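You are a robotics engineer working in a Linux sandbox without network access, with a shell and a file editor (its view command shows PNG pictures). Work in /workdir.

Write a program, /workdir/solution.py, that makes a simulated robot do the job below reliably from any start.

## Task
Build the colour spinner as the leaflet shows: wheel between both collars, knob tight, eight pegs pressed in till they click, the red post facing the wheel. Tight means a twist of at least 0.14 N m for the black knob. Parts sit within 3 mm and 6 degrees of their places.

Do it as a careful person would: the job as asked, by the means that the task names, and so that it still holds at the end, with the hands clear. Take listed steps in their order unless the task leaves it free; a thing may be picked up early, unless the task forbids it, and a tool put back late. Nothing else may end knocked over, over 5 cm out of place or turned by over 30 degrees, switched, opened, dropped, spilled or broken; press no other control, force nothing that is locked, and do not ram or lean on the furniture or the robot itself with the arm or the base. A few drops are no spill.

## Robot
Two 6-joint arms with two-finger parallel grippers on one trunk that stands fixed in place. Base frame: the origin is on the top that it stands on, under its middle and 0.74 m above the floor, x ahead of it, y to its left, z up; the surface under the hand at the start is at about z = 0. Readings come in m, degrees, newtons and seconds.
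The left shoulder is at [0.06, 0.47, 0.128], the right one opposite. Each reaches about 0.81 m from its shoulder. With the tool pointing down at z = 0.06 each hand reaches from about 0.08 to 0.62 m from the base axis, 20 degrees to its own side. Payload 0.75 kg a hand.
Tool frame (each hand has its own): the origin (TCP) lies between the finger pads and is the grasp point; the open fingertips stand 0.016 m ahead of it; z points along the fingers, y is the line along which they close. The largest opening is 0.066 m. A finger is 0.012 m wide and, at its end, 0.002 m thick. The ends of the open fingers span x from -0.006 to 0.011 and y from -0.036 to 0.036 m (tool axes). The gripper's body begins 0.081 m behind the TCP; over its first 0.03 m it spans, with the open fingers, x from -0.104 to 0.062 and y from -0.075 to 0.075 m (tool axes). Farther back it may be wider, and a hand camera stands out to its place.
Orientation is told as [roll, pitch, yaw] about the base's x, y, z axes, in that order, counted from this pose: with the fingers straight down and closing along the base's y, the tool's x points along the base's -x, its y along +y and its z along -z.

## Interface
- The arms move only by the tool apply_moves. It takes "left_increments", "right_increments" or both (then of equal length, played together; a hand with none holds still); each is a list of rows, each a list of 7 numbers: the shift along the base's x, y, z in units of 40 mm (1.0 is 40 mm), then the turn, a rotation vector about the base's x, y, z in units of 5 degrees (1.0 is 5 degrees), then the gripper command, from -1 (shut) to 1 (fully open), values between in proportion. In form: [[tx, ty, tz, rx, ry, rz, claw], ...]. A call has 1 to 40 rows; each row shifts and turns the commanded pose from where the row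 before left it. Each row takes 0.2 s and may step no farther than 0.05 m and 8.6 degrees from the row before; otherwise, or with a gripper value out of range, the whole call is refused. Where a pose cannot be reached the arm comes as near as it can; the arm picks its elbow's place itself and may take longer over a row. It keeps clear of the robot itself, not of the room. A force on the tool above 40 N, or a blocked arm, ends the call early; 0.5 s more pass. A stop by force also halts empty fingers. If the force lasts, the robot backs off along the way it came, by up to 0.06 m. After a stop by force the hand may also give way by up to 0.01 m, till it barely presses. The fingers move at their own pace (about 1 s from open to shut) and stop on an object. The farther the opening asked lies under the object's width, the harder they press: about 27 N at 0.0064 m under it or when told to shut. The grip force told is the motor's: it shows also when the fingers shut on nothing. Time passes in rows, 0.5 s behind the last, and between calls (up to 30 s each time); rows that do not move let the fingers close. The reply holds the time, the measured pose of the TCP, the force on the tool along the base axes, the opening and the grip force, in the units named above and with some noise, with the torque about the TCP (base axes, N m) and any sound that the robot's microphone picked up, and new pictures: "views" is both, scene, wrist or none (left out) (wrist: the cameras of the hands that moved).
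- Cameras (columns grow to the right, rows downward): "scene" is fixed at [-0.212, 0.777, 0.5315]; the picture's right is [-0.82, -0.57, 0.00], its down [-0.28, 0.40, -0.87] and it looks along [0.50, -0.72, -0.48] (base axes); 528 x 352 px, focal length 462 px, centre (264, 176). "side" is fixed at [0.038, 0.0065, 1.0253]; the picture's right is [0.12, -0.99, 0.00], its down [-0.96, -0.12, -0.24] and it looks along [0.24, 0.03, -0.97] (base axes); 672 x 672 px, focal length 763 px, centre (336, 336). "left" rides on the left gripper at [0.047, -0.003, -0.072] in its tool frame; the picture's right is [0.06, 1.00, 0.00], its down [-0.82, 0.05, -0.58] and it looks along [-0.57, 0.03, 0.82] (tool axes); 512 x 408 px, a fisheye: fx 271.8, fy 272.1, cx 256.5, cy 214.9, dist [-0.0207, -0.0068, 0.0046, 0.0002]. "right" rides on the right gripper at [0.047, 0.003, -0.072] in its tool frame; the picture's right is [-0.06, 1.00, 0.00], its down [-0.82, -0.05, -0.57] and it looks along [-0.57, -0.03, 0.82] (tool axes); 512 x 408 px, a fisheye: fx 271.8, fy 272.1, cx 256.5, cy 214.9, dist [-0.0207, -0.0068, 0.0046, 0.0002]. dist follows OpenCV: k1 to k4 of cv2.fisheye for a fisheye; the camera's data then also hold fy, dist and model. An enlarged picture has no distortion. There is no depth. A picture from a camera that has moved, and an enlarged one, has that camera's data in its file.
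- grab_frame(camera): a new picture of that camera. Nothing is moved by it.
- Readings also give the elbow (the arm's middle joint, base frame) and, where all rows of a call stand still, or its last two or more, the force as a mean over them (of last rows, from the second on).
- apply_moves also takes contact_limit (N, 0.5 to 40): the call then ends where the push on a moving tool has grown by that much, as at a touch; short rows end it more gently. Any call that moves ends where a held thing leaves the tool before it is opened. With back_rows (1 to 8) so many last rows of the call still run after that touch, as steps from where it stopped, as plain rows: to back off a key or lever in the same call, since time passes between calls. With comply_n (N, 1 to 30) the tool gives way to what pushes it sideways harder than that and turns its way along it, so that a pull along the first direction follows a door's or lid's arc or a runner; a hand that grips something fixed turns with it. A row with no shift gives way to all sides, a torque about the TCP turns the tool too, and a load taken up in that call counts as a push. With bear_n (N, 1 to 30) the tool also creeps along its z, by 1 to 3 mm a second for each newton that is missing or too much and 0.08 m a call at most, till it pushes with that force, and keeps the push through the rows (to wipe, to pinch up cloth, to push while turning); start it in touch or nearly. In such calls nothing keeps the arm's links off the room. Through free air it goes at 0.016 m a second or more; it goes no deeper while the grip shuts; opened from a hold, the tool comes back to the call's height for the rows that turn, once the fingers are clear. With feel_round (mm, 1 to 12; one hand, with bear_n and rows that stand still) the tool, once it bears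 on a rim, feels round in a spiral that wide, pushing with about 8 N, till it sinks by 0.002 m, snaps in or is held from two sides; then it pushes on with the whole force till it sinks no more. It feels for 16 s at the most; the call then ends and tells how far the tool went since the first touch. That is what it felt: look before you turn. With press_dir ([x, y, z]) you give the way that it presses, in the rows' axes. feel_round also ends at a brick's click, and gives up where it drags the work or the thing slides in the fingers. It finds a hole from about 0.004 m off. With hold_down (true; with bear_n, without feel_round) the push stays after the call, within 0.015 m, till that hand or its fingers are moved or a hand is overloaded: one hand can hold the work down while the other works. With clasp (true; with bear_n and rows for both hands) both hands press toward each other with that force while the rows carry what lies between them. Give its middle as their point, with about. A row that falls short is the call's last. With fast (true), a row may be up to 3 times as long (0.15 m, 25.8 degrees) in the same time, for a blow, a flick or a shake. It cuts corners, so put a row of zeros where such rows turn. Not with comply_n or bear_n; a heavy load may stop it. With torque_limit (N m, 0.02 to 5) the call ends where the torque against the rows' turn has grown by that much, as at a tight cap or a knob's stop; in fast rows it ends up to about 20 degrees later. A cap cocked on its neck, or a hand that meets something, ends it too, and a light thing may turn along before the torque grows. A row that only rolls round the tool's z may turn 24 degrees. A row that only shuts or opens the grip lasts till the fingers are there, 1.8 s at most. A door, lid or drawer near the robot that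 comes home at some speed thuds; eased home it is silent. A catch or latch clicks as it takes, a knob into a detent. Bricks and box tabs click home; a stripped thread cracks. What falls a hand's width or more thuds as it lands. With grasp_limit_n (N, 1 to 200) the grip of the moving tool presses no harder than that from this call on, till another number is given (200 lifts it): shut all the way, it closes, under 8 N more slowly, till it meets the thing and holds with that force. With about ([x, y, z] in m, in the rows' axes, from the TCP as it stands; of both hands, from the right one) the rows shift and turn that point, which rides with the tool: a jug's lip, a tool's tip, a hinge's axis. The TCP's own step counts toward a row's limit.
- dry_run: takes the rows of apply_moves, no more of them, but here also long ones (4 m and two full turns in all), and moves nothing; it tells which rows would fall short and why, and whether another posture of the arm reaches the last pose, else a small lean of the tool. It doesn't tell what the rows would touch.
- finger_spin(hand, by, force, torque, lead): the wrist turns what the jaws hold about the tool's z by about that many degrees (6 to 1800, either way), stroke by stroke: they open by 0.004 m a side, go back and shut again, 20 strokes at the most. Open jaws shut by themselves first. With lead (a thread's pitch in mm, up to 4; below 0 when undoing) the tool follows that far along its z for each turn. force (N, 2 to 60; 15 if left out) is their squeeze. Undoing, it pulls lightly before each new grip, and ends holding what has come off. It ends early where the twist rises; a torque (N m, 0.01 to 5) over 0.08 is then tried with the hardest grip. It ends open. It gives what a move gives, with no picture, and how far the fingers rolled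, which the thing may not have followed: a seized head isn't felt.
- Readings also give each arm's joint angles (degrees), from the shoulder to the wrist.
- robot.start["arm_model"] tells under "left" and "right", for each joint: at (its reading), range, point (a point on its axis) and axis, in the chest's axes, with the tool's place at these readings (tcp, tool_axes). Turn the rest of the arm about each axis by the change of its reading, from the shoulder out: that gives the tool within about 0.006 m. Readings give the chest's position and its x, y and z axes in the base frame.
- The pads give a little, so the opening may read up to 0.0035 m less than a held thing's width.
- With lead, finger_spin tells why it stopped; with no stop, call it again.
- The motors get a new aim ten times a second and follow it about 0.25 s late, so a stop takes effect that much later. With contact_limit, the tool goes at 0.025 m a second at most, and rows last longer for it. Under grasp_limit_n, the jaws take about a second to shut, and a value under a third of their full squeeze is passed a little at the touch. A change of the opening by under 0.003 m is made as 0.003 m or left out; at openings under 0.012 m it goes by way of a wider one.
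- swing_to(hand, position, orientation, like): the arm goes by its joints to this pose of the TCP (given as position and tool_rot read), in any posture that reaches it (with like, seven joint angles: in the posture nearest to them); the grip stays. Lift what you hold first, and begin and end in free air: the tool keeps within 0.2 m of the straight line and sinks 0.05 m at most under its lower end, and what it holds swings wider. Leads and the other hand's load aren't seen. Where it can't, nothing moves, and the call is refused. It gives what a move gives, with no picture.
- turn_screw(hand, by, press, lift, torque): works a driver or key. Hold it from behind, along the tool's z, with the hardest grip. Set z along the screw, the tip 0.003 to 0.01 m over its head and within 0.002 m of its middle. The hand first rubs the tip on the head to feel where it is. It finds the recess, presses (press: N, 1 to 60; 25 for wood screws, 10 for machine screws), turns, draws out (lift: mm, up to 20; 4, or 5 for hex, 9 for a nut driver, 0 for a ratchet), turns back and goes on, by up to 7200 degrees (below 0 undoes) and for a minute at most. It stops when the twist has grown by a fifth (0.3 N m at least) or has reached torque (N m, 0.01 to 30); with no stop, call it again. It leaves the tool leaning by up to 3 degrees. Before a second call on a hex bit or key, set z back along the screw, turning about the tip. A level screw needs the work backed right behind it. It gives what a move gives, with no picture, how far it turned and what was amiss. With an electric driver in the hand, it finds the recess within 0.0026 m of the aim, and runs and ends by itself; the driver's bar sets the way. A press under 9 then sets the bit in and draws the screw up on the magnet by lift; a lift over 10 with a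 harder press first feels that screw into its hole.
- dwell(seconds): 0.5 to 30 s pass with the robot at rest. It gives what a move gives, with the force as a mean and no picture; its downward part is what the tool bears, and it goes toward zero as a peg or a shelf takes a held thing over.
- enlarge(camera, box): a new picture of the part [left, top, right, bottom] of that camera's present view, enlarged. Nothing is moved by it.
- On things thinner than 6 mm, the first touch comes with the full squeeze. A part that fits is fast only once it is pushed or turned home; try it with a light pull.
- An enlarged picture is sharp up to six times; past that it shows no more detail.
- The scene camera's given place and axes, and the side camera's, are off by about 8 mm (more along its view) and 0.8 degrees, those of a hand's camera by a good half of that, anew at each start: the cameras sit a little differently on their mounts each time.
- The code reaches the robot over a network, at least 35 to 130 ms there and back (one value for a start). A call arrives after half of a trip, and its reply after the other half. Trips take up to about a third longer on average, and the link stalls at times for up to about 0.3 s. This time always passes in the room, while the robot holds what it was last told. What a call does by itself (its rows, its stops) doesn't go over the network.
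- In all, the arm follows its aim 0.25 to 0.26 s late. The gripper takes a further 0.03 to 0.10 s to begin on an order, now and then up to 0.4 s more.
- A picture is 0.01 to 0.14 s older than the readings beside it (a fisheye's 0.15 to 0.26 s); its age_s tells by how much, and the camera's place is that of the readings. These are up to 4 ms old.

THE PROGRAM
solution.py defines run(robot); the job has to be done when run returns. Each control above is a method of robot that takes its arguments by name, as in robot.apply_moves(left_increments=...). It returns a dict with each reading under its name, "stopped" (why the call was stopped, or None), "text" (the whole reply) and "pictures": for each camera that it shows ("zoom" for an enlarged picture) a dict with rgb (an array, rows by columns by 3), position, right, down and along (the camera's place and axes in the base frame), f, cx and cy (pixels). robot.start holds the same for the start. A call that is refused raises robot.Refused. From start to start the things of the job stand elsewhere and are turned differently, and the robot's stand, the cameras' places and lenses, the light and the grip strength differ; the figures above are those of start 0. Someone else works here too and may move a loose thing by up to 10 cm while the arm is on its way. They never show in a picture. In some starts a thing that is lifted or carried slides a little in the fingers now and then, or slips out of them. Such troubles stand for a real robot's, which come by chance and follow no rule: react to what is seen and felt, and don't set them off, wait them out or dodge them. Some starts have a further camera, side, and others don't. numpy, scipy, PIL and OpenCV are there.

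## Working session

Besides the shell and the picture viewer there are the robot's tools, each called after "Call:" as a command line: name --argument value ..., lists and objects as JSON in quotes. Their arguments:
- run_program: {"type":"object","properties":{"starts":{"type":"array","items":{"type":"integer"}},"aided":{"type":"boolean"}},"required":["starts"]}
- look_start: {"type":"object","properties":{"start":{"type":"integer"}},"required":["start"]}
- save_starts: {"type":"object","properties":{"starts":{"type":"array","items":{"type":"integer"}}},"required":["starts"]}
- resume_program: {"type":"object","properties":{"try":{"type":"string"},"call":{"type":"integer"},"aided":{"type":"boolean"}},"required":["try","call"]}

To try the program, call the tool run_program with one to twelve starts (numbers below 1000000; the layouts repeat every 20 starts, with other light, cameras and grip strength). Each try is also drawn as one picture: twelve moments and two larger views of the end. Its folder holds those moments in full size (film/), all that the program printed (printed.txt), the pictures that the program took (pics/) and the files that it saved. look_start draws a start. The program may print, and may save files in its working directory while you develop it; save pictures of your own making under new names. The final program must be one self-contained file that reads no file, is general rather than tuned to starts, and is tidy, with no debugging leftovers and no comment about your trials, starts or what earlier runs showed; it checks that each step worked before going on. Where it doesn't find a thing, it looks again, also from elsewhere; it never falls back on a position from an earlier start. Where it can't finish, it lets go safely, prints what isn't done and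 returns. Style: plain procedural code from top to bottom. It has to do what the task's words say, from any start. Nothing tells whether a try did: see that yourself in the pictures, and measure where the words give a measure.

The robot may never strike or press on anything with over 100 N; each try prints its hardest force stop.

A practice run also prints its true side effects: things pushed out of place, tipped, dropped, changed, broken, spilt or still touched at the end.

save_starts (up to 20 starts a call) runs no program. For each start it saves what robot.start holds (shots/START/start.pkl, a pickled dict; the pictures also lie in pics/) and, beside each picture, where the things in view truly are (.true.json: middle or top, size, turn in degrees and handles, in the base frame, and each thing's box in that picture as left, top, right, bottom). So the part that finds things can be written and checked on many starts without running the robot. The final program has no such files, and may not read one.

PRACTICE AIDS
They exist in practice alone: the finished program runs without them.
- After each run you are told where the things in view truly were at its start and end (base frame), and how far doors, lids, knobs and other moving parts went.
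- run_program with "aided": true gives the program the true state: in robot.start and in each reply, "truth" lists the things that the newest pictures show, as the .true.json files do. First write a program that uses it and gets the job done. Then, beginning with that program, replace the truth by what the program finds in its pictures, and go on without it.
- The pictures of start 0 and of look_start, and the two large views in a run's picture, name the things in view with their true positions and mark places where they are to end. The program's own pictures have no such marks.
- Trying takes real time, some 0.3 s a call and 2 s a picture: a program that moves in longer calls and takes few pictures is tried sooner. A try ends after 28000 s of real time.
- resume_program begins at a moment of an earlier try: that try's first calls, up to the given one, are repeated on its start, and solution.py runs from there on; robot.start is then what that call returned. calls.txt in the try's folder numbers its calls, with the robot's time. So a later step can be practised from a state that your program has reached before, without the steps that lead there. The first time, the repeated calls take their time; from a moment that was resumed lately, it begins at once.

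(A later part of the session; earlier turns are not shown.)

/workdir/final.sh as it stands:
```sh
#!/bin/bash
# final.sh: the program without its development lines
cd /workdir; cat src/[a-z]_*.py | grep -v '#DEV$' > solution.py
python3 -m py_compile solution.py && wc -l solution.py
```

Call:
run_program --starts '[218,38,20,40,21,28]' --aided true

```text
start 218: the program ran to its end; ended at 1027 s after 392 calls; force stops 0; side effects: none; picture: runs/034_start218/film.png
truly, at the start (base frame, m): spindle base middle [0.326, 0.15, 0.046], turned -92.0 degrees; brass collar middle [0.34, -0.103, 0.02], turned -90.0 degrees; colour wheel middle [0.334, 0.41, 0.022], turned -76.0 degrees; brass collar middle [0.322, -0.154, 0.02], turned -93.0 degrees; red marker post middle [0.358, -0.046, 0.045], turned -180.0 degrees; black knob middle [0.324, -0.233, 0.028], turned -33.0 degrees; white peg middle [0.28, -0.065, 0.02], turned -90.0 degrees; white peg middle [0.28, -0.11, 0.02], turned -90.0 degrees; white peg middle [0.28, -0.155, 0.02], turned -90.0 degrees; white peg middle [0.28, -0.2, 0.02], turned -90.0 degrees; white peg middle [0.232, -0.065, 0.02], turned -90.0 degrees; white peg middle [0.232, -0.11, 0.02], turned -90.0 degrees; white peg middle [0.232, -0.155, 0.02], turned -90.0 degrees; white peg middle [0.232, -0.2, 0.02], turned -90.0 degrees; colour spinner leaflet middle [0.598, 0.006, 0.133], turned -90.0 degrees; peg board middle [0.29, -0.133, 0.007], turned -90.0 degrees
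truly, at the end (base frame, m): spindle base middle [0.324, 0.151, 0.046], turned -91.0 degrees; brass collar middle [0.325, 0.166, 0.074], turned 145.0 degrees; colour wheel middle [0.325, 0.166, 0.052], turned -157.0 degrees; brass collar middle [0.325, 0.166, 0.03], turned -118.0 degrees; red marker post middle [0.323, 0.075, 0.049], turned -91.0 degrees; black knob middle [0.324, 0.166, 0.095], turned -28.0 degrees; white peg middle [0.299, 0.102, 0.052], turned -36.0 degrees; white peg middle [0.389, 0.14, 0.052], turned 53.0 degrees; white peg middle [0.35, 0.23, 0.052], turned 52.0 degrees; white peg middle [0.261, 0.192, 0.052], turned -113.0 degrees; white peg middle [0.352, 0.102, 0.052], turned -83.0 degrees; white peg middle [0.388, 0.193, 0.052], turned 84.0 degrees; white peg middle [0.297, 0.229, 0.052], turned 98.0 degrees; white peg middle [0.261, 0.139, 0.052], turned -158.0 degrees; wheel tray middle [0.334, 0.41, 0.007], turned -76.0 degrees; peg board middle [0.29, -0.134, 0.007], turned -90.0 degrees
The colour spinner is built.

start 38: the program ran to its end; ended at 1054 s after 403 calls; force stops 0; side effects: none; picture: runs/034_start38/film.png
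truly, at the start (base frame, m): spindle base middle [0.326, 0.15, 0.046], turned -92.0 degrees; brass collar middle [0.34, -0.103, 0.02], turned -90.0 degrees; colour wheel middle [0.334, 0.41, 0.022], turned -76.0 degrees; brass collar middle [0.322, -0.154, 0.02], turned -93.0 degrees; red marker post middle [0.358, -0.046, 0.045], turned -180.0 degrees; black knob middle [0.324, -0.233, 0.028], turned -33.0 degrees; white peg middle [0.28, -0.065, 0.02], turned -90.0 degrees; white peg middle [0.28, -0.11, 0.02], turned -90.0 degrees; white peg middle [0.28, -0.155, 0.02], turned -90.0 degrees; white peg middle [0.28, -0.2, 0.02], turned -90.0 degrees; white peg middle [0.232, -0.065, 0.02], turned -90.0 degrees; white peg middle [0.232, -0.11, 0.02], turned -90.0 degrees; white peg middle [0.232, -0.155, 0.02], turned -90.0 degrees; white peg middle [0.232, -0.2, 0.02], turned -90.0 degrees; peg board middle [0.29, -0.133, 0.007], turned -90.0 degrees; colour spinner leaflet middle [0.598, 0.006, 0.133], turned -90.0 degrees
truly, at the end (base frame, m): spindle base middle [0.328, 0.157, 0.046], turned -92.0 degrees; brass collar middle [0.329, 0.172, 0.074], turned 125.0 degrees; colour wheel middle [0.329, 0.172, 0.052], turned -149.0 degrees; brass collar middle [0.329, 0.172, 0.03], turned 46.0 degrees; red marker post middle [0.326, 0.081, 0.049], turned -92.0 degrees; black knob middle [0.328, 0.172, 0.095], turned -44.0 degrees; white peg middle [0.311, 0.106, 0.052], turned -31.0 degrees; white peg middle [0.396, 0.155, 0.052], turned 59.0 degrees; white peg middle [0.346, 0.239, 0.052], turned 60.0 degrees; white peg middle [0.262, 0.189, 0.052], turned -91.0 degrees; white peg middle [0.364, 0.113, 0.052], turned -74.0 degrees; white peg middle [0.388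, 0.208, 0.052], turned 14.0 degrees; white peg middle [0.293, 0.232, 0.052], turned 105.0 degrees; white peg middle [0.269, 0.137, 0.052], turned 178.0 degrees; wheel tray middle [0.333, 0.41, 0.007], turned -76.0 degrees; peg board middle [0.289, -0.135, 0.007], turned -89.0 degrees
Trouble: the collar is not where it was.
The colour spinner is built.

start 20: the program ran to its end; ended at 1024 s after 406 calls; force stops 0; side effects: none; picture: runs/034_start20/film.png
truly, at the start (base frame, m): spindle base middle [0.295, 0.139, 0.046], turned -93.0 degrees; brass collar middle [0.34, -0.103, 0.02], turned -90.0 degrees; colour wheel middle [0.321, 0.407, 0.022], turned -99.0 degrees; brass collar middle [0.34, -0.157, 0.02], turned -90.0 degrees; red marker post middle [0.358, -0.046, 0.045], turned -180.0 degrees; black knob middle [0.352, -0.219, 0.028], turned -45.0 degrees; white peg middle [0.28, -0.065, 0.02], turned -90.0 degrees; white peg middle [0.28, -0.11, 0.02], turned -90.0 degrees; white peg middle [0.28, -0.155, 0.02], turned -90.0 degrees; white peg middle [0.28, -0.2, 0.02], turned -90.0 degrees; white peg middle [0.232, -0.065, 0.02], turned -90.0 degrees; white peg middle [0.232, -0.11, 0.02], turned -90.0 degrees; white peg middle [0.232, -0.155, 0.02], turned -90.0 degrees; white peg middle [0.232, -0.2, 0.02], turned -90.0 degrees; peg board middle [0.29, -0.133, 0.007], turned -90.0 degrees; colour spinner leaflet middle [0.586, 0.203, 0.133], turned -84.0 degrees
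truly, at the end (base frame, m): spindle base middle [0.354, 0.144, 0.046], turned -92.0 degrees; brass collar middle [0.355, 0.159, 0.074], turned 103.0 degrees; colour wheel middle [0.355, 0.159, 0.052], turned 162.0 degrees; brass collar middle [0.355, 0.159, 0.03], turned -103.0 degrees; red marker post middle [0.351, 0.068, 0.049], turned -92.0 degrees; black knob middle [0.355, 0.159, 0.095], turned 84.0 degrees; white peg middle [0.333, 0.094, 0.052], turned -49.0 degrees; white peg middle [0.42, 0.138, 0.052], turned 42.0 degrees; white peg middle [0.376, 0.225, 0.052], turned 146.0 degrees; white peg middle [0.289, 0.181, 0.052], turned -109.0 degrees; white peg middle [0.386, 0.098, 0.052], turned -4.0 degrees; white peg middle [0.416, 0.19, 0.052], turned 86.0 degrees; white peg middle [0.324, 0.221, 0.052], turned -169.0 degrees; white peg middle [0.293, 0.128, 0.052], turned -107.0 degrees; wheel tray middle [0.321, 0.407, 0.007], turned -99.0 degrees; peg board middle [0.291, -0.133, 0.007], turned -90.0 degrees
The colour spinner is built.

start 40: the program ran to its end; ended at 1088 s after 437 calls; force stops 0; side effects: none; picture: runs/034_start40/film.png
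truly, at the start (base frame, m): spindle base middle [0.295, 0.139, 0.046], turned -93.0 degrees; brass collar middle [0.34, -0.103, 0.02], turned -90.0 degrees; colour wheel middle [0.321, 0.407, 0.022], turned -99.0 degrees; brass collar middle [0.34, -0.157, 0.02], turned -90.0 degrees; red marker post middle [0.358, -0.046, 0.045], turned 180.0 degrees; black knob middle [0.352, -0.219, 0.028], turned -45.0 degrees; white peg middle [0.28, -0.065, 0.02], turned -90.0 degrees; white peg middle [0.28, -0.11, 0.02], turned -90.0 degrees; white peg middle [0.28, -0.156, 0.02], turned -90.0 degrees; white peg middle [0.28, -0.2, 0.02], turned -90.0 degrees; white peg middle [0.232, -0.066, 0.02], turned -90.0 degrees; white peg middle [0.232, -0.111, 0.02], turned -90.0 degrees; white peg middle [0.232, -0.156, 0.02], turned -90.0 degrees; white peg middle [0.232, -0.201, 0.02], turned -90.0 degrees; peg board middle [0.29, -0.133, 0.007], turned -90.0 degrees; colour spinner leaflet middle [0.586, 0.203, 0.133], turned -84.0 degrees
truly, at the end (base frame, m): spindle base middle [0.298, 0.139, 0.046], turned -92.0 degrees; brass collar middle [0.298, 0.154, 0.074], turned -113.0 degrees; colour wheel middle [0.298, 0.154, 0.052], turned 154.0 degrees; brass collar middle [0.298, 0.154, 0.03], turned 62.0 degrees; red marker post middle [0.295, 0.063, 0.049], turned -92.0 degrees; black knob middle [0.298, 0.154, 0.095], turned 57.0 degrees; white peg middle [0.268, 0.092, 0.052], turned -86.0 degrees; white peg middle [0.36, 0.124, 0.052], turned 4.0 degrees; white peg middle [0.328, 0.216, 0.052], turned 124.0 degrees; white peg middle [0.236, 0.184, 0.052], turned -118.0 degrees; white peg middle [0.321, 0.088, 0.052], turned -43.0 degrees; white peg middle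 [0.363, 0.177, 0.052], turned 63.0 degrees; white peg middle [0.275, 0.219, 0.052], turned 170.0 degrees; white peg middle [0.233, 0.131, 0.052], turned -130.0 degrees; wheel tray middle [0.321, 0.407, 0.007], turned -99.0 degrees; peg board middle [0.291, -0.133, 0.007], turned -90.0 degrees
The colour spinner is built.

start 21: the program ran to its end; ended at 1052 s after 399 calls; force stops 0; side effects: none; picture: runs/034_start21/film.png
truly, at the start (base frame, m): spindle base middle [0.249, 0.131, 0.046], turned 11.0 degrees; brass collar middle [0.334, -0.102, 0.02], turned -89.0 degrees; colour wheel middle [0.322, 0.41, 0.022], turned 125.0 degrees; brass collar middle [0.335, -0.156, 0.02], turned -89.0 degrees; red marker post middle [0.351, -0.045, 0.045], turned -179.0 degrees; black knob middle [0.335, -0.214, 0.028], turned -89.0 degrees; white peg middle [0.274, -0.065, 0.02], turned -89.0 degrees; white peg middle [0.274, -0.11, 0.02], turned -89.0 degrees; white peg middle [0.275, -0.155, 0.02], turned -89.0 degrees; white peg middle [0.275, -0.2, 0.02], turned -89.0 degrees; white peg middle [0.226, -0.066, 0.02], turned -89.0 degrees; white peg middle [0.226, -0.111, 0.02], turned -89.0 degrees; white peg middle [0.227, -0.156, 0.02], turned -89.0 degrees; white peg middle [0.227, -0.201, 0.02], turned -89.0 degrees; peg board middle [0.285, -0.133, 0.007], turned -89.0 degrees; colour spinner leaflet middle [0.589, 0.077, 0.133], turned -86.0 degrees
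truly, at the end (base frame, m): spindle base middle [0.248, 0.132, 0.046], turned 12.0 degrees; brass collar middle [0.234, 0.129, 0.074], turned -129.0 degrees; colour wheel middle [0.234, 0.13, 0.052], turned 34.0 degrees; brass collar middle [0.234, 0.129, 0.03], turned -146.0 degrees; red marker post middle [0.323, 0.148, 0.049], turned 12.0 degrees; black knob middle [0.234, 0.129, 0.095], turned 57.0 degrees; white peg middle [0.221, 0.062, 0.052], turned -58.0 degrees; white peg middle [0.302, 0.117, 0.052], turned 78.0 degrees; white peg middle [0.246, 0.198, 0.052], turned 124.0 degrees; white peg middle [0.166, 0.142, 0.052], turned -145.0 degrees; white peg middle [0.273, 0.072, 0.053], turned -26.0 degrees; white peg middle [0.291, 0.169, 0.052], turned 78.0 degrees; white peg middle [0.195, 0.187, 0.052], turned -176.0 degrees; white peg middle [0.177, 0.091, 0.052], turned -85.0 degrees; wheel tray middle [0.315, 0.405, 0.007], turned -90.0 degrees; peg board middle [0.284, -0.135, 0.007], turned -89.0 degrees
Trouble: the collar is not where it was.
The colour spinner is built.

start 28: the program ran to its end; ended at 1028 s after 388 calls; force stops 0; side effects: none; picture: runs/034_start28/film.png
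truly, at the start (base frame, m): spindle base middle [0.311, 0.12, 0.046], turned -171.0 degrees; brass collar middle [0.351, -0.093, 0.02], turned -52.0 degrees; colour wheel middle [0.314, 0.36, 0.022], turned -89.0 degrees; brass collar middle [0.34, -0.157, 0.02], turned -90.0 degrees; red marker post middle [0.358, -0.046, 0.045], turned 180.0 degrees; black knob middle [0.34, -0.215, 0.028], turned -90.0 degrees; white peg middle [0.28, -0.065, 0.02], turned -90.0 degrees; white peg middle [0.28, -0.11, 0.02], turned -90.0 degrees; white peg middle [0.28, -0.155, 0.02], turned -90.0 degrees; white peg middle [0.28, -0.201, 0.02], turned -90.0 degrees; white peg middle [0.232, -0.066, 0.02], turned -90.0 degrees; white peg middle [0.232, -0.111, 0.02], turned -90.0 degrees; white peg middle [0.232, -0.156, 0.02], turned -90.0 degrees; white peg middle [0.232, -0.201, 0.02], turned -90.0 degrees; colour spinner leaflet middle [0.572, 0.114, 0.133], turned -96.0 degrees; peg board middle [0.29, -0.133, 0.007], turned -90.0 degrees
truly, at the end (base frame, m): spindle base middle [0.311, 0.124, 0.046], turned -170.0 degrees; brass collar middle [0.326, 0.127, 0.074], turned -123.0 degrees; colour wheel middle [0.326, 0.127, 0.052], turned -163.0 degrees; brass collar middle [0.326, 0.127, 0.03], turned -73.0 degrees; red marker post middle [0.236, 0.111, 0.049], turned -170.0 degrees; black knob middle [0.326, 0.127, 0.095], turned -12.0 degrees; white peg middle [0.293, 0.067, 0.052], turned -76.0 degrees; white peg middle [0.387, 0.095, 0.052], turned 16.0 degrees; white peg middle [0.358, 0.188, 0.052], turned 106.0 degrees; white peg middle [0.265, 0.16, 0.052], turned -178.0 degrees; white peg middle [0.346, 0.061, 0.052], turned -60.0 degrees; white peg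 middle [0.392, 0.147, 0.052], turned 45.0 degrees; white peg middle [0.306, 0.194, 0.052], turned 149.0 degrees; white peg middle [0.26, 0.107, 0.052], turned -118.0 degrees; wheel tray middle [0.314, 0.36, 0.007], turned -89.0 degrees; peg board middle [0.29, -0.134, 0.007], turned -90.0 degrees
The colour spinner is built.
```

```bash
cd /workdir && for s in 218 38 20 40 21 28; do echo == $s; grep -a "^wider\|^lost\|^STOP\|^TROUBLE\|not found\|BEAR" runs/034_start$s/log.txt | grep -av torque | cut -c1-150 | head -12; done; grep -a "see base\|CHECK\|^PICK\|lost base" runs/034_start20/log.txt | cut -c1-110 | head -40
```

```text
== 218
wider base 0.38095238095238093 0.8351648351648352
  BEAR 122.4 [327.6 162.8  90.5] part [327.5 161.3  59.7] [-0.1 -0.9 -2.8] the left tool went since the first touch: [0.0013, 0.0023, -0.0215] | stopp
  BEAR 142.6 [327.1 162.6  66.9] part [328.1 160.5  36.1] [5.7 2.4 2.8] the left tool went since the first touch: [-0.0007, -0.0003, -0.0003]
lost board 0.5308641975308642 86
  BEAR 1011.0 [321.6  54.   78.5] part [321.8  54.6  18.7] [-0.6 -0.9  3.9] the right tool went since the first touch: [0.0004, -0.0019, -0.0151] | st
== 38
TROUBLE the collar is not where it was
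lost board 0.5233644859813084 56
STOP stopped in row 10 (right hand): the force on the tool changed by as much as was asked; the commanded pose now lies on the row's line, as far alon
  BEAR 92.6 [325.8 164.1  81. ] part [328.6 168.9  60.6] [ 0.9  2.6 -0.4] the right tool went since the first touch: [0.0003, 0.0006, -0.0063] | stopp
  BEAR 153.1 [331.5 166.9  66.5] part [329.4 166.1  36.1] [-1.1  3.6 10.9] the left tool went since the first touch: [0.0019, 0.0015, -0.0449]
  BEAR 213.8 [326.7 163.2  90.3] part [329.6 167.9  68.9] [-1.2 -3.   2.3] the right tool went since the first touch: [-0.0006, -0.0002, -0.0122] | st
  BEAR 1037.7 [324.8  58.2  78.3] part [324.8  60.6  18.4] [-0.1 -0.6  2.2] the right tool went since the first touch: [0.0, -0.0014, -0.0142] | stopp
== 20
lost base 0.3802083333333333 73
  BEAR 81.1 [348.4 151.4  54.6] part [351.2 156.2  33.7] [-0.7 -3.6  3.4] the right tool went since the first touch: [-0.0017, -0.0011, -0.0485]
  BEAR 84.6 [349.4 154.   46.8] part [352.6 159.3  26.1] [ 0.  -0.3  3.7] the right tool went since the first touch: [0.0005, 0.0016, -0.0055] | stopp
  BEAR 186.3 [351.9 152.   89. ] part [355.6 157.8  69. ] [-2.  -3.6  1.4] the right tool went since the first touch: [-0.0029, -0.0011, -0.0132] | st
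  BEAR 1007.9 [351.8  49.9  77.5] part [352.3  52.1  18.4] [-1.2 -1.6 -1.9] the right tool went since the first touch: [-0.0014, -0.0013, -0.0138] | s
== 40
lost board 0.6666666666666666 28
  BEAR 84.5 [294.8 148.8  44.1] part [296.1 152.4  23.1] [3.5 7.1 5.3] the right tool went since the first touch: [-0.0023, -0.0026, -0.0001]
  BEAR 140.3 [296.1 148.6  65.4] part [296.9 148.2  34.5] [-0.8 -0.8  0.5] the left tool went since the first touch: [0.0017, 0.0009, -0.0452] | stopp
lost board 0.8823529411764706 30
lost board 0.6666666666666666 30
lost board 0.7297297297297297 27
  BEAR 1073.0 [296.4  46.4  77.8] part [296.3  44.6  18.3] [0.5 1.  2.2] the right tool went since the first touch: [0.0001, -0.0027, -0.0143] | stopp
== 21
TROUBLE the collar is not where it was
== 28
lost board 0.5384615384615384 56
  BEAR 71.5 [326.3 122.3  95.6] part [327.4 125.1  74.7] [-0.8  0.4  1.1] the right tool went since the first touch: [0.0, -0.0007, -0.0054] | stopped
  BEAR 78.5 [328.7 127.5  69.6] part [330.2 131.4  48.9] [-0.2 -0.6 -0.6] the right tool went since the first touch: [-0.0002, -0.0001, -0.0064] | sto
lost board 0.4520547945205479 33
CHECK 0 call 0
see base 0.92 182 [-0.5  0.4 -0.1] [-0.1  0.1 -3. ] at [296.6 140.2   0. ] -92.9 err [ 0.9 -0.1 -0.2 -1.9  0.2
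see base 0.96 156 [0.1 0.1 0. ] [-0.   0.1  0. ] at [296.8 140.    0.1] -92.8 err [ 1.  -0.2 -0.2 -2.   0.2 -4
see base 0.91 143 [0.1 0.4 0.1] [-0. -0. -0.] at [297.3 140.3   0. ] -92.8 err [ 1.  -0.2 -0.2 -1.9  0.1 -4.9]
CHECK 1 call 11
lost base 0.3802083333333333 73
see base 0.84 157 [3.3 1.  2.3] [-0.2  0.1 -1.9] at [349.8 138.1   0.8] -91.4 err [ 1.  -0.2 -0.2 -1.9  0.1 -4
see base 0.84 153 [-0.5 -0.2  0. ] [-0.2 -0.  -0.1] at [349.4 138.8   0.9] -91.3 err [ 1.  -0.2 -0.2 -1.9  0.1
PICK collar right lean 40 spin 105 yaw -255 merit 0.69  [0. 0. 1.]
see base 0.90 99 [-0.2  2.   0.2] [ 0.1 -0.1 -0. ] at [351.6 140.6   0.7] -91.3 err [ 1.  -0.2 -0.2 -1.9  0.1 
see base 0.78 76 [-0.1 -0.   0.2] [ 0. -0.  0.] at [351.6 140.7   0.7] -91.3 err [ 1.  -0.2 -0.2 -1.9  0.1 -4.
see base 0.84 87 [-0.2  0.1  0.1] [-0. -0. -0.] at [351.7 140.9   0.7] -91.3 err [ 1.  -0.2 -0.2 -1.9  0.1 -4.
see base 0.87 82 [-0.1 -0.2  0.1] [ 0.  -0.  -0.1] at [351.5 141.    0.7] -91.4 err [ 1.  -0.2 -0.2 -1.9  0.1 
see base 0.85 163 [-2.1 -0.4  0.1] [-0.   0.1  0.1] at [351.5 142.7   0.8] -91.4 err [ 1.  -0.2 -0.2 -1.9  0.1
CHECK 2 call 31
see base 0.99 193 [-3.3  4.  -0.4] [-0.1  0.2 -1. ] at [354.5 143.7   0.5] -92.0 err [ 0.8 -0.2 -0.1 -2.  -0. 
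PICK wheel left lean 0.0 spin 0 yaw -8 merit 0.98  [-0.  0.  1.]
see base 0.84 106 [ 2.3 -0.  -0.2] [-0.  0.  0.] at [354.7 141.9   0.3] -92.0 err [ 0.7 -0.  -0.3 -2.   0.  -5
see base 0.91 105 [ 0.1  0.4 -0.1] [-0.  0. -0.] at [355.1 141.9   0.2] -92.1 err [ 0.7 -0.  -0.3 -2.   0.  -5
see base 0.84 97 [ 0.  -0.  -0.1] [-0.  0. -0.] at [355.1 142.    0.2] -92.1 err [ 0.7 -0.  -0.3 -2.   0.1 -5.
see base 0.97 190 [-1.1 -0.6 -0.4] [-0.   0.1 -0. ] at [354.6 142.9   0.1] -92.1 err [ 0.7 -0.1 -0.3 -2.   0. 
CHECK 3 call 52
PICK collar right lean 45 spin 150 yaw -210 merit 0.70  [0. 0. 1.]
CHECK 4 call 68
PICK knob right lean 30 spin 0 yaw -8 merit 0.78 relay [0. 0. 1.]
PICK knob left lean 0.0 spin 240 yaw -102 merit 0.92  [0. 0. 1.]
CHECK 5 call 163
PICK peg right lean 25 spin 15 yaw 15 merit 0.81  [0. 0. 1.]
CHECK 6 call 188
PICK peg right lean 25 spin 15 yaw 15 merit 0.83  [0. 0. 1.]
CHECK 7 call 219
PICK peg right lean 25 spin 15 yaw 15 merit 0.81  [0. 0. 1.]
CHECK 8 call 242
PICK peg right lean 25 spin 15 yaw 15 merit 0.83  [0. 0. 1.]
CHECK 9 call 270
PICK peg right lean 25 spin 30 yaw 30 merit 0.84  [0. 0. 1.]
CHECK 10 call 305
PICK peg right lean 25 spin 30 yaw 30 merit 0.87  [0. 0. 1.]
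CHECK 11 call 339
PICK peg right lean 25 spin 30 yaw 30 merit 0.85  [0. 0. 1.]
```

View /workdir/runs/034_start218/film.png

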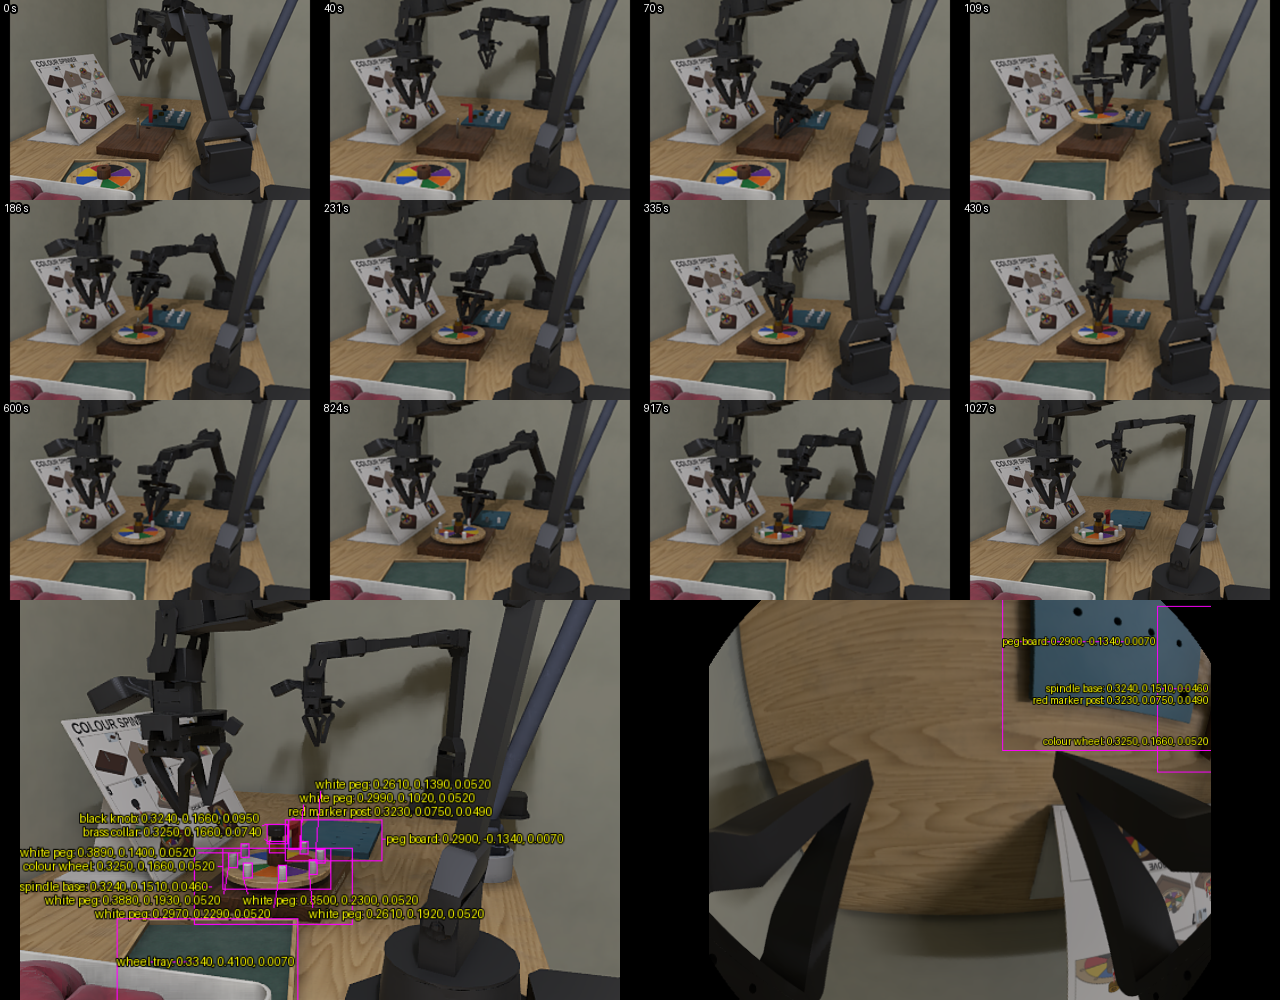

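```bash
cd /workdir && cat > t73.py <<'EOF'
import glob,re,sys
for d in sorted(glob.glob('runs/030_*')+glob.glob('runs/03[3-9]_*')):
    L=open(d+'/log.txt',errors='ignore').read().split('\n')
    ck=0; out=[]; last=None
    for k,l in enumerate(L):
        m=re.match(r'CHECK (\d+)',l)
        if m: ck=int(m.group(1))
        if ck==13 and 'hover miss' in l and L[k+1].startswith('  move') and not L[k+2].startswith('SHOT'):
            m=re.match(r'  move (\w) \S+ \[.*?\] miss \[(.*?)\].* F \[(.*?)\]',L[k+1])
            out.append(l.strip()+' -> '+m.group(1)+' miss ['+m.group(2)+'] F ['+m.group(3)+'] '+('BEAR' if 'BEAR' in L[k+2] else ''))
    print(d[5:],*out)
EOF
python3 t73.py | cut -c1-220
```

```text
030_start160 hover miss [-1.2  0.7  0.3] -> r miss [ 0.5 -0.5  0.1] F [0.7 0.2 1.9] 
030_start161 hover miss [-1.2  0.3  0.7] -> l miss [ 0.7 -0.1 -0.1] F [0.  0.1 1.2] 
030_start162 hover miss [ 0.2  0.8 -0.2] -> r miss [ 0.5 -0.7 -1.4] F [0.8 0.8 0.8]  hover miss [-1.   0.3 -0.1] -> l miss [-0.4 -0.3  0.6] F [0.9 0.1 1.2] 
030_start163 hover miss [-0.9 -0.4 -0.2] -> r miss [0.3 0.1 6.9] F [-0.8 -2.5  9.4] BEAR
030_start164 hover miss [-0.5 -0.2  0.4] -> l miss [ 0.4 -0.1  0.4] F [-0.2 -1.5  1.1] 
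030_start165 hover miss [-0.1  0.3  0.1] -> r miss [ 0.7 -0.6  0.2] F [0.1 0.3 0.7]  hover miss [-0.5 -0.6 -0. ] -> l miss [ 0.2 -0.3  1.4] F [-1.1 -0.1  0.8] 
030_start166 hover miss [ 0.2 -0.2 -0.3] -> r miss [0.1 0.2 0. ] F [-0.2  0.6  0.7]  hover miss [0.9 0.1 0.7] -> l miss [-0.1 -0.7  7.2] F [ 0.1  2.7 16.1] BEAR
030_start167 hover miss [-0.4  0.3 -0.7] -> r miss [ 0.1 -0.2  1.2] F [ 0.1 -0.4  1. ] 
030_start168 hover miss [-1.3  1.  -1.3] -> r miss [0.8 1.2 0.8] F [-0.2 -0.7  2. ]  hover miss [-0.1 -0.6 -0.2] -> l miss [-0.8 -1.3  6.9] F [-3.6  3.2 14.8] BEAR
030_start169 hover miss [-0.2  0.7  0.3] -> r miss [ 0.1 -0.5  0.6] F [0.6 1.6 1.4]  hover miss [-0.3  0.3 -0.3] -> l miss [ 0.1 -0.3  0.3] F [0.6 0.2 1.5] 
030_start170 hover miss [ 0.5  0.3 -0.8] -> r miss [ 0.1 -0.5  6.8] F [-1.2 -4.1 10.5] BEAR
030_start171
033_start216 hover miss [-0.   0.4 -0.4] -> r miss [-0.4 -0.4  0.5] F [-0.9 -0.5  1.3] 
033_start218
033_start220 hover miss [-0.2  0.6  0.5] -> r miss [1.4 0.8 6.6] F [ 0.5  0.4 11.5] BEAR
033_start221 hover miss [-0.2 -0.4 -0.7] -> l miss [ 4.5  1.4 12. ] F [ 3.5  0.7 18.1] BEAR hover miss [ 0.  -0.1 -0.3] -> l miss [ 0.3  0.2 -0.3] F [0.  0.3 1.1] 
034_start20 hover miss [-0.6 -0.6  0.5] -> r miss [0.8 0.8 6.7] F [-0.4 -1.2 10.5] BEAR
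034_start21 hover miss [-1.   0.2 -0.2] -> l miss [-0.   0.7 -1.7] F [ 0.5 -1.8  1.4] 
034_start218 hover miss [-0.4  0.6 -1.1] -> r miss [0.  0.2 7.6] F [-2.1 -2.9  6.5] BEAR
034_start28 hover miss [0.6 0.4 0.3] -> r miss [ 1.2  0.2 -0.6] F [-0.1  0.8  1.4]  hover miss [-0.7 -0.   0.4] -> l miss [-0.1 -0.5  0.2] F [ 0.6 -1.1  0.6] 
034_start38 hover miss [ 0.9 -0.3 -0.4] -> r miss [0.7 0.5 6.1] F [ 0.5 -0.1 10.9] BEAR
034_start40 hover miss [0.8 0.7 0.8] -> r miss [-0.1  0.6  6.9] F [-2.  -2.8  7.3] BEAR
```

```bash
cd /workdir && cp -r src src_v034 && ./final.sh && python3 lint.py | head; grep -n "DEV\|LOG(\|TRUTH\|truth\|open(" solution.py | head; cp solution.py cand_v034.py; md5sum solution.py
```

```text
1882 solution.py
unused local base_outline {'eye'}
unused local wheel_outline {'eye'}
no docstring: ['untwist', 'raised', 'upright', 'upside_down', 'leaning', 'heading', 'wrap', 'unit', 'wrist_offset', 'tool_reading', 'sample', 'line', 'circle', 'rectangle', 'joined', 'block', 'finger_outline', 'board_outline', 'board_details', 'base_outline', 'base_details', 'wheel_outline', 'wheel_details', 'require', 'begin', 'middle', 'top_of', 'open_holes', 'other', 'azimuth', 'holding', 'held_pose', 'seated', 'nearest_hole', 'run']
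0cd3e11e685f7e7e716a1814a35ba974  solution.py
```

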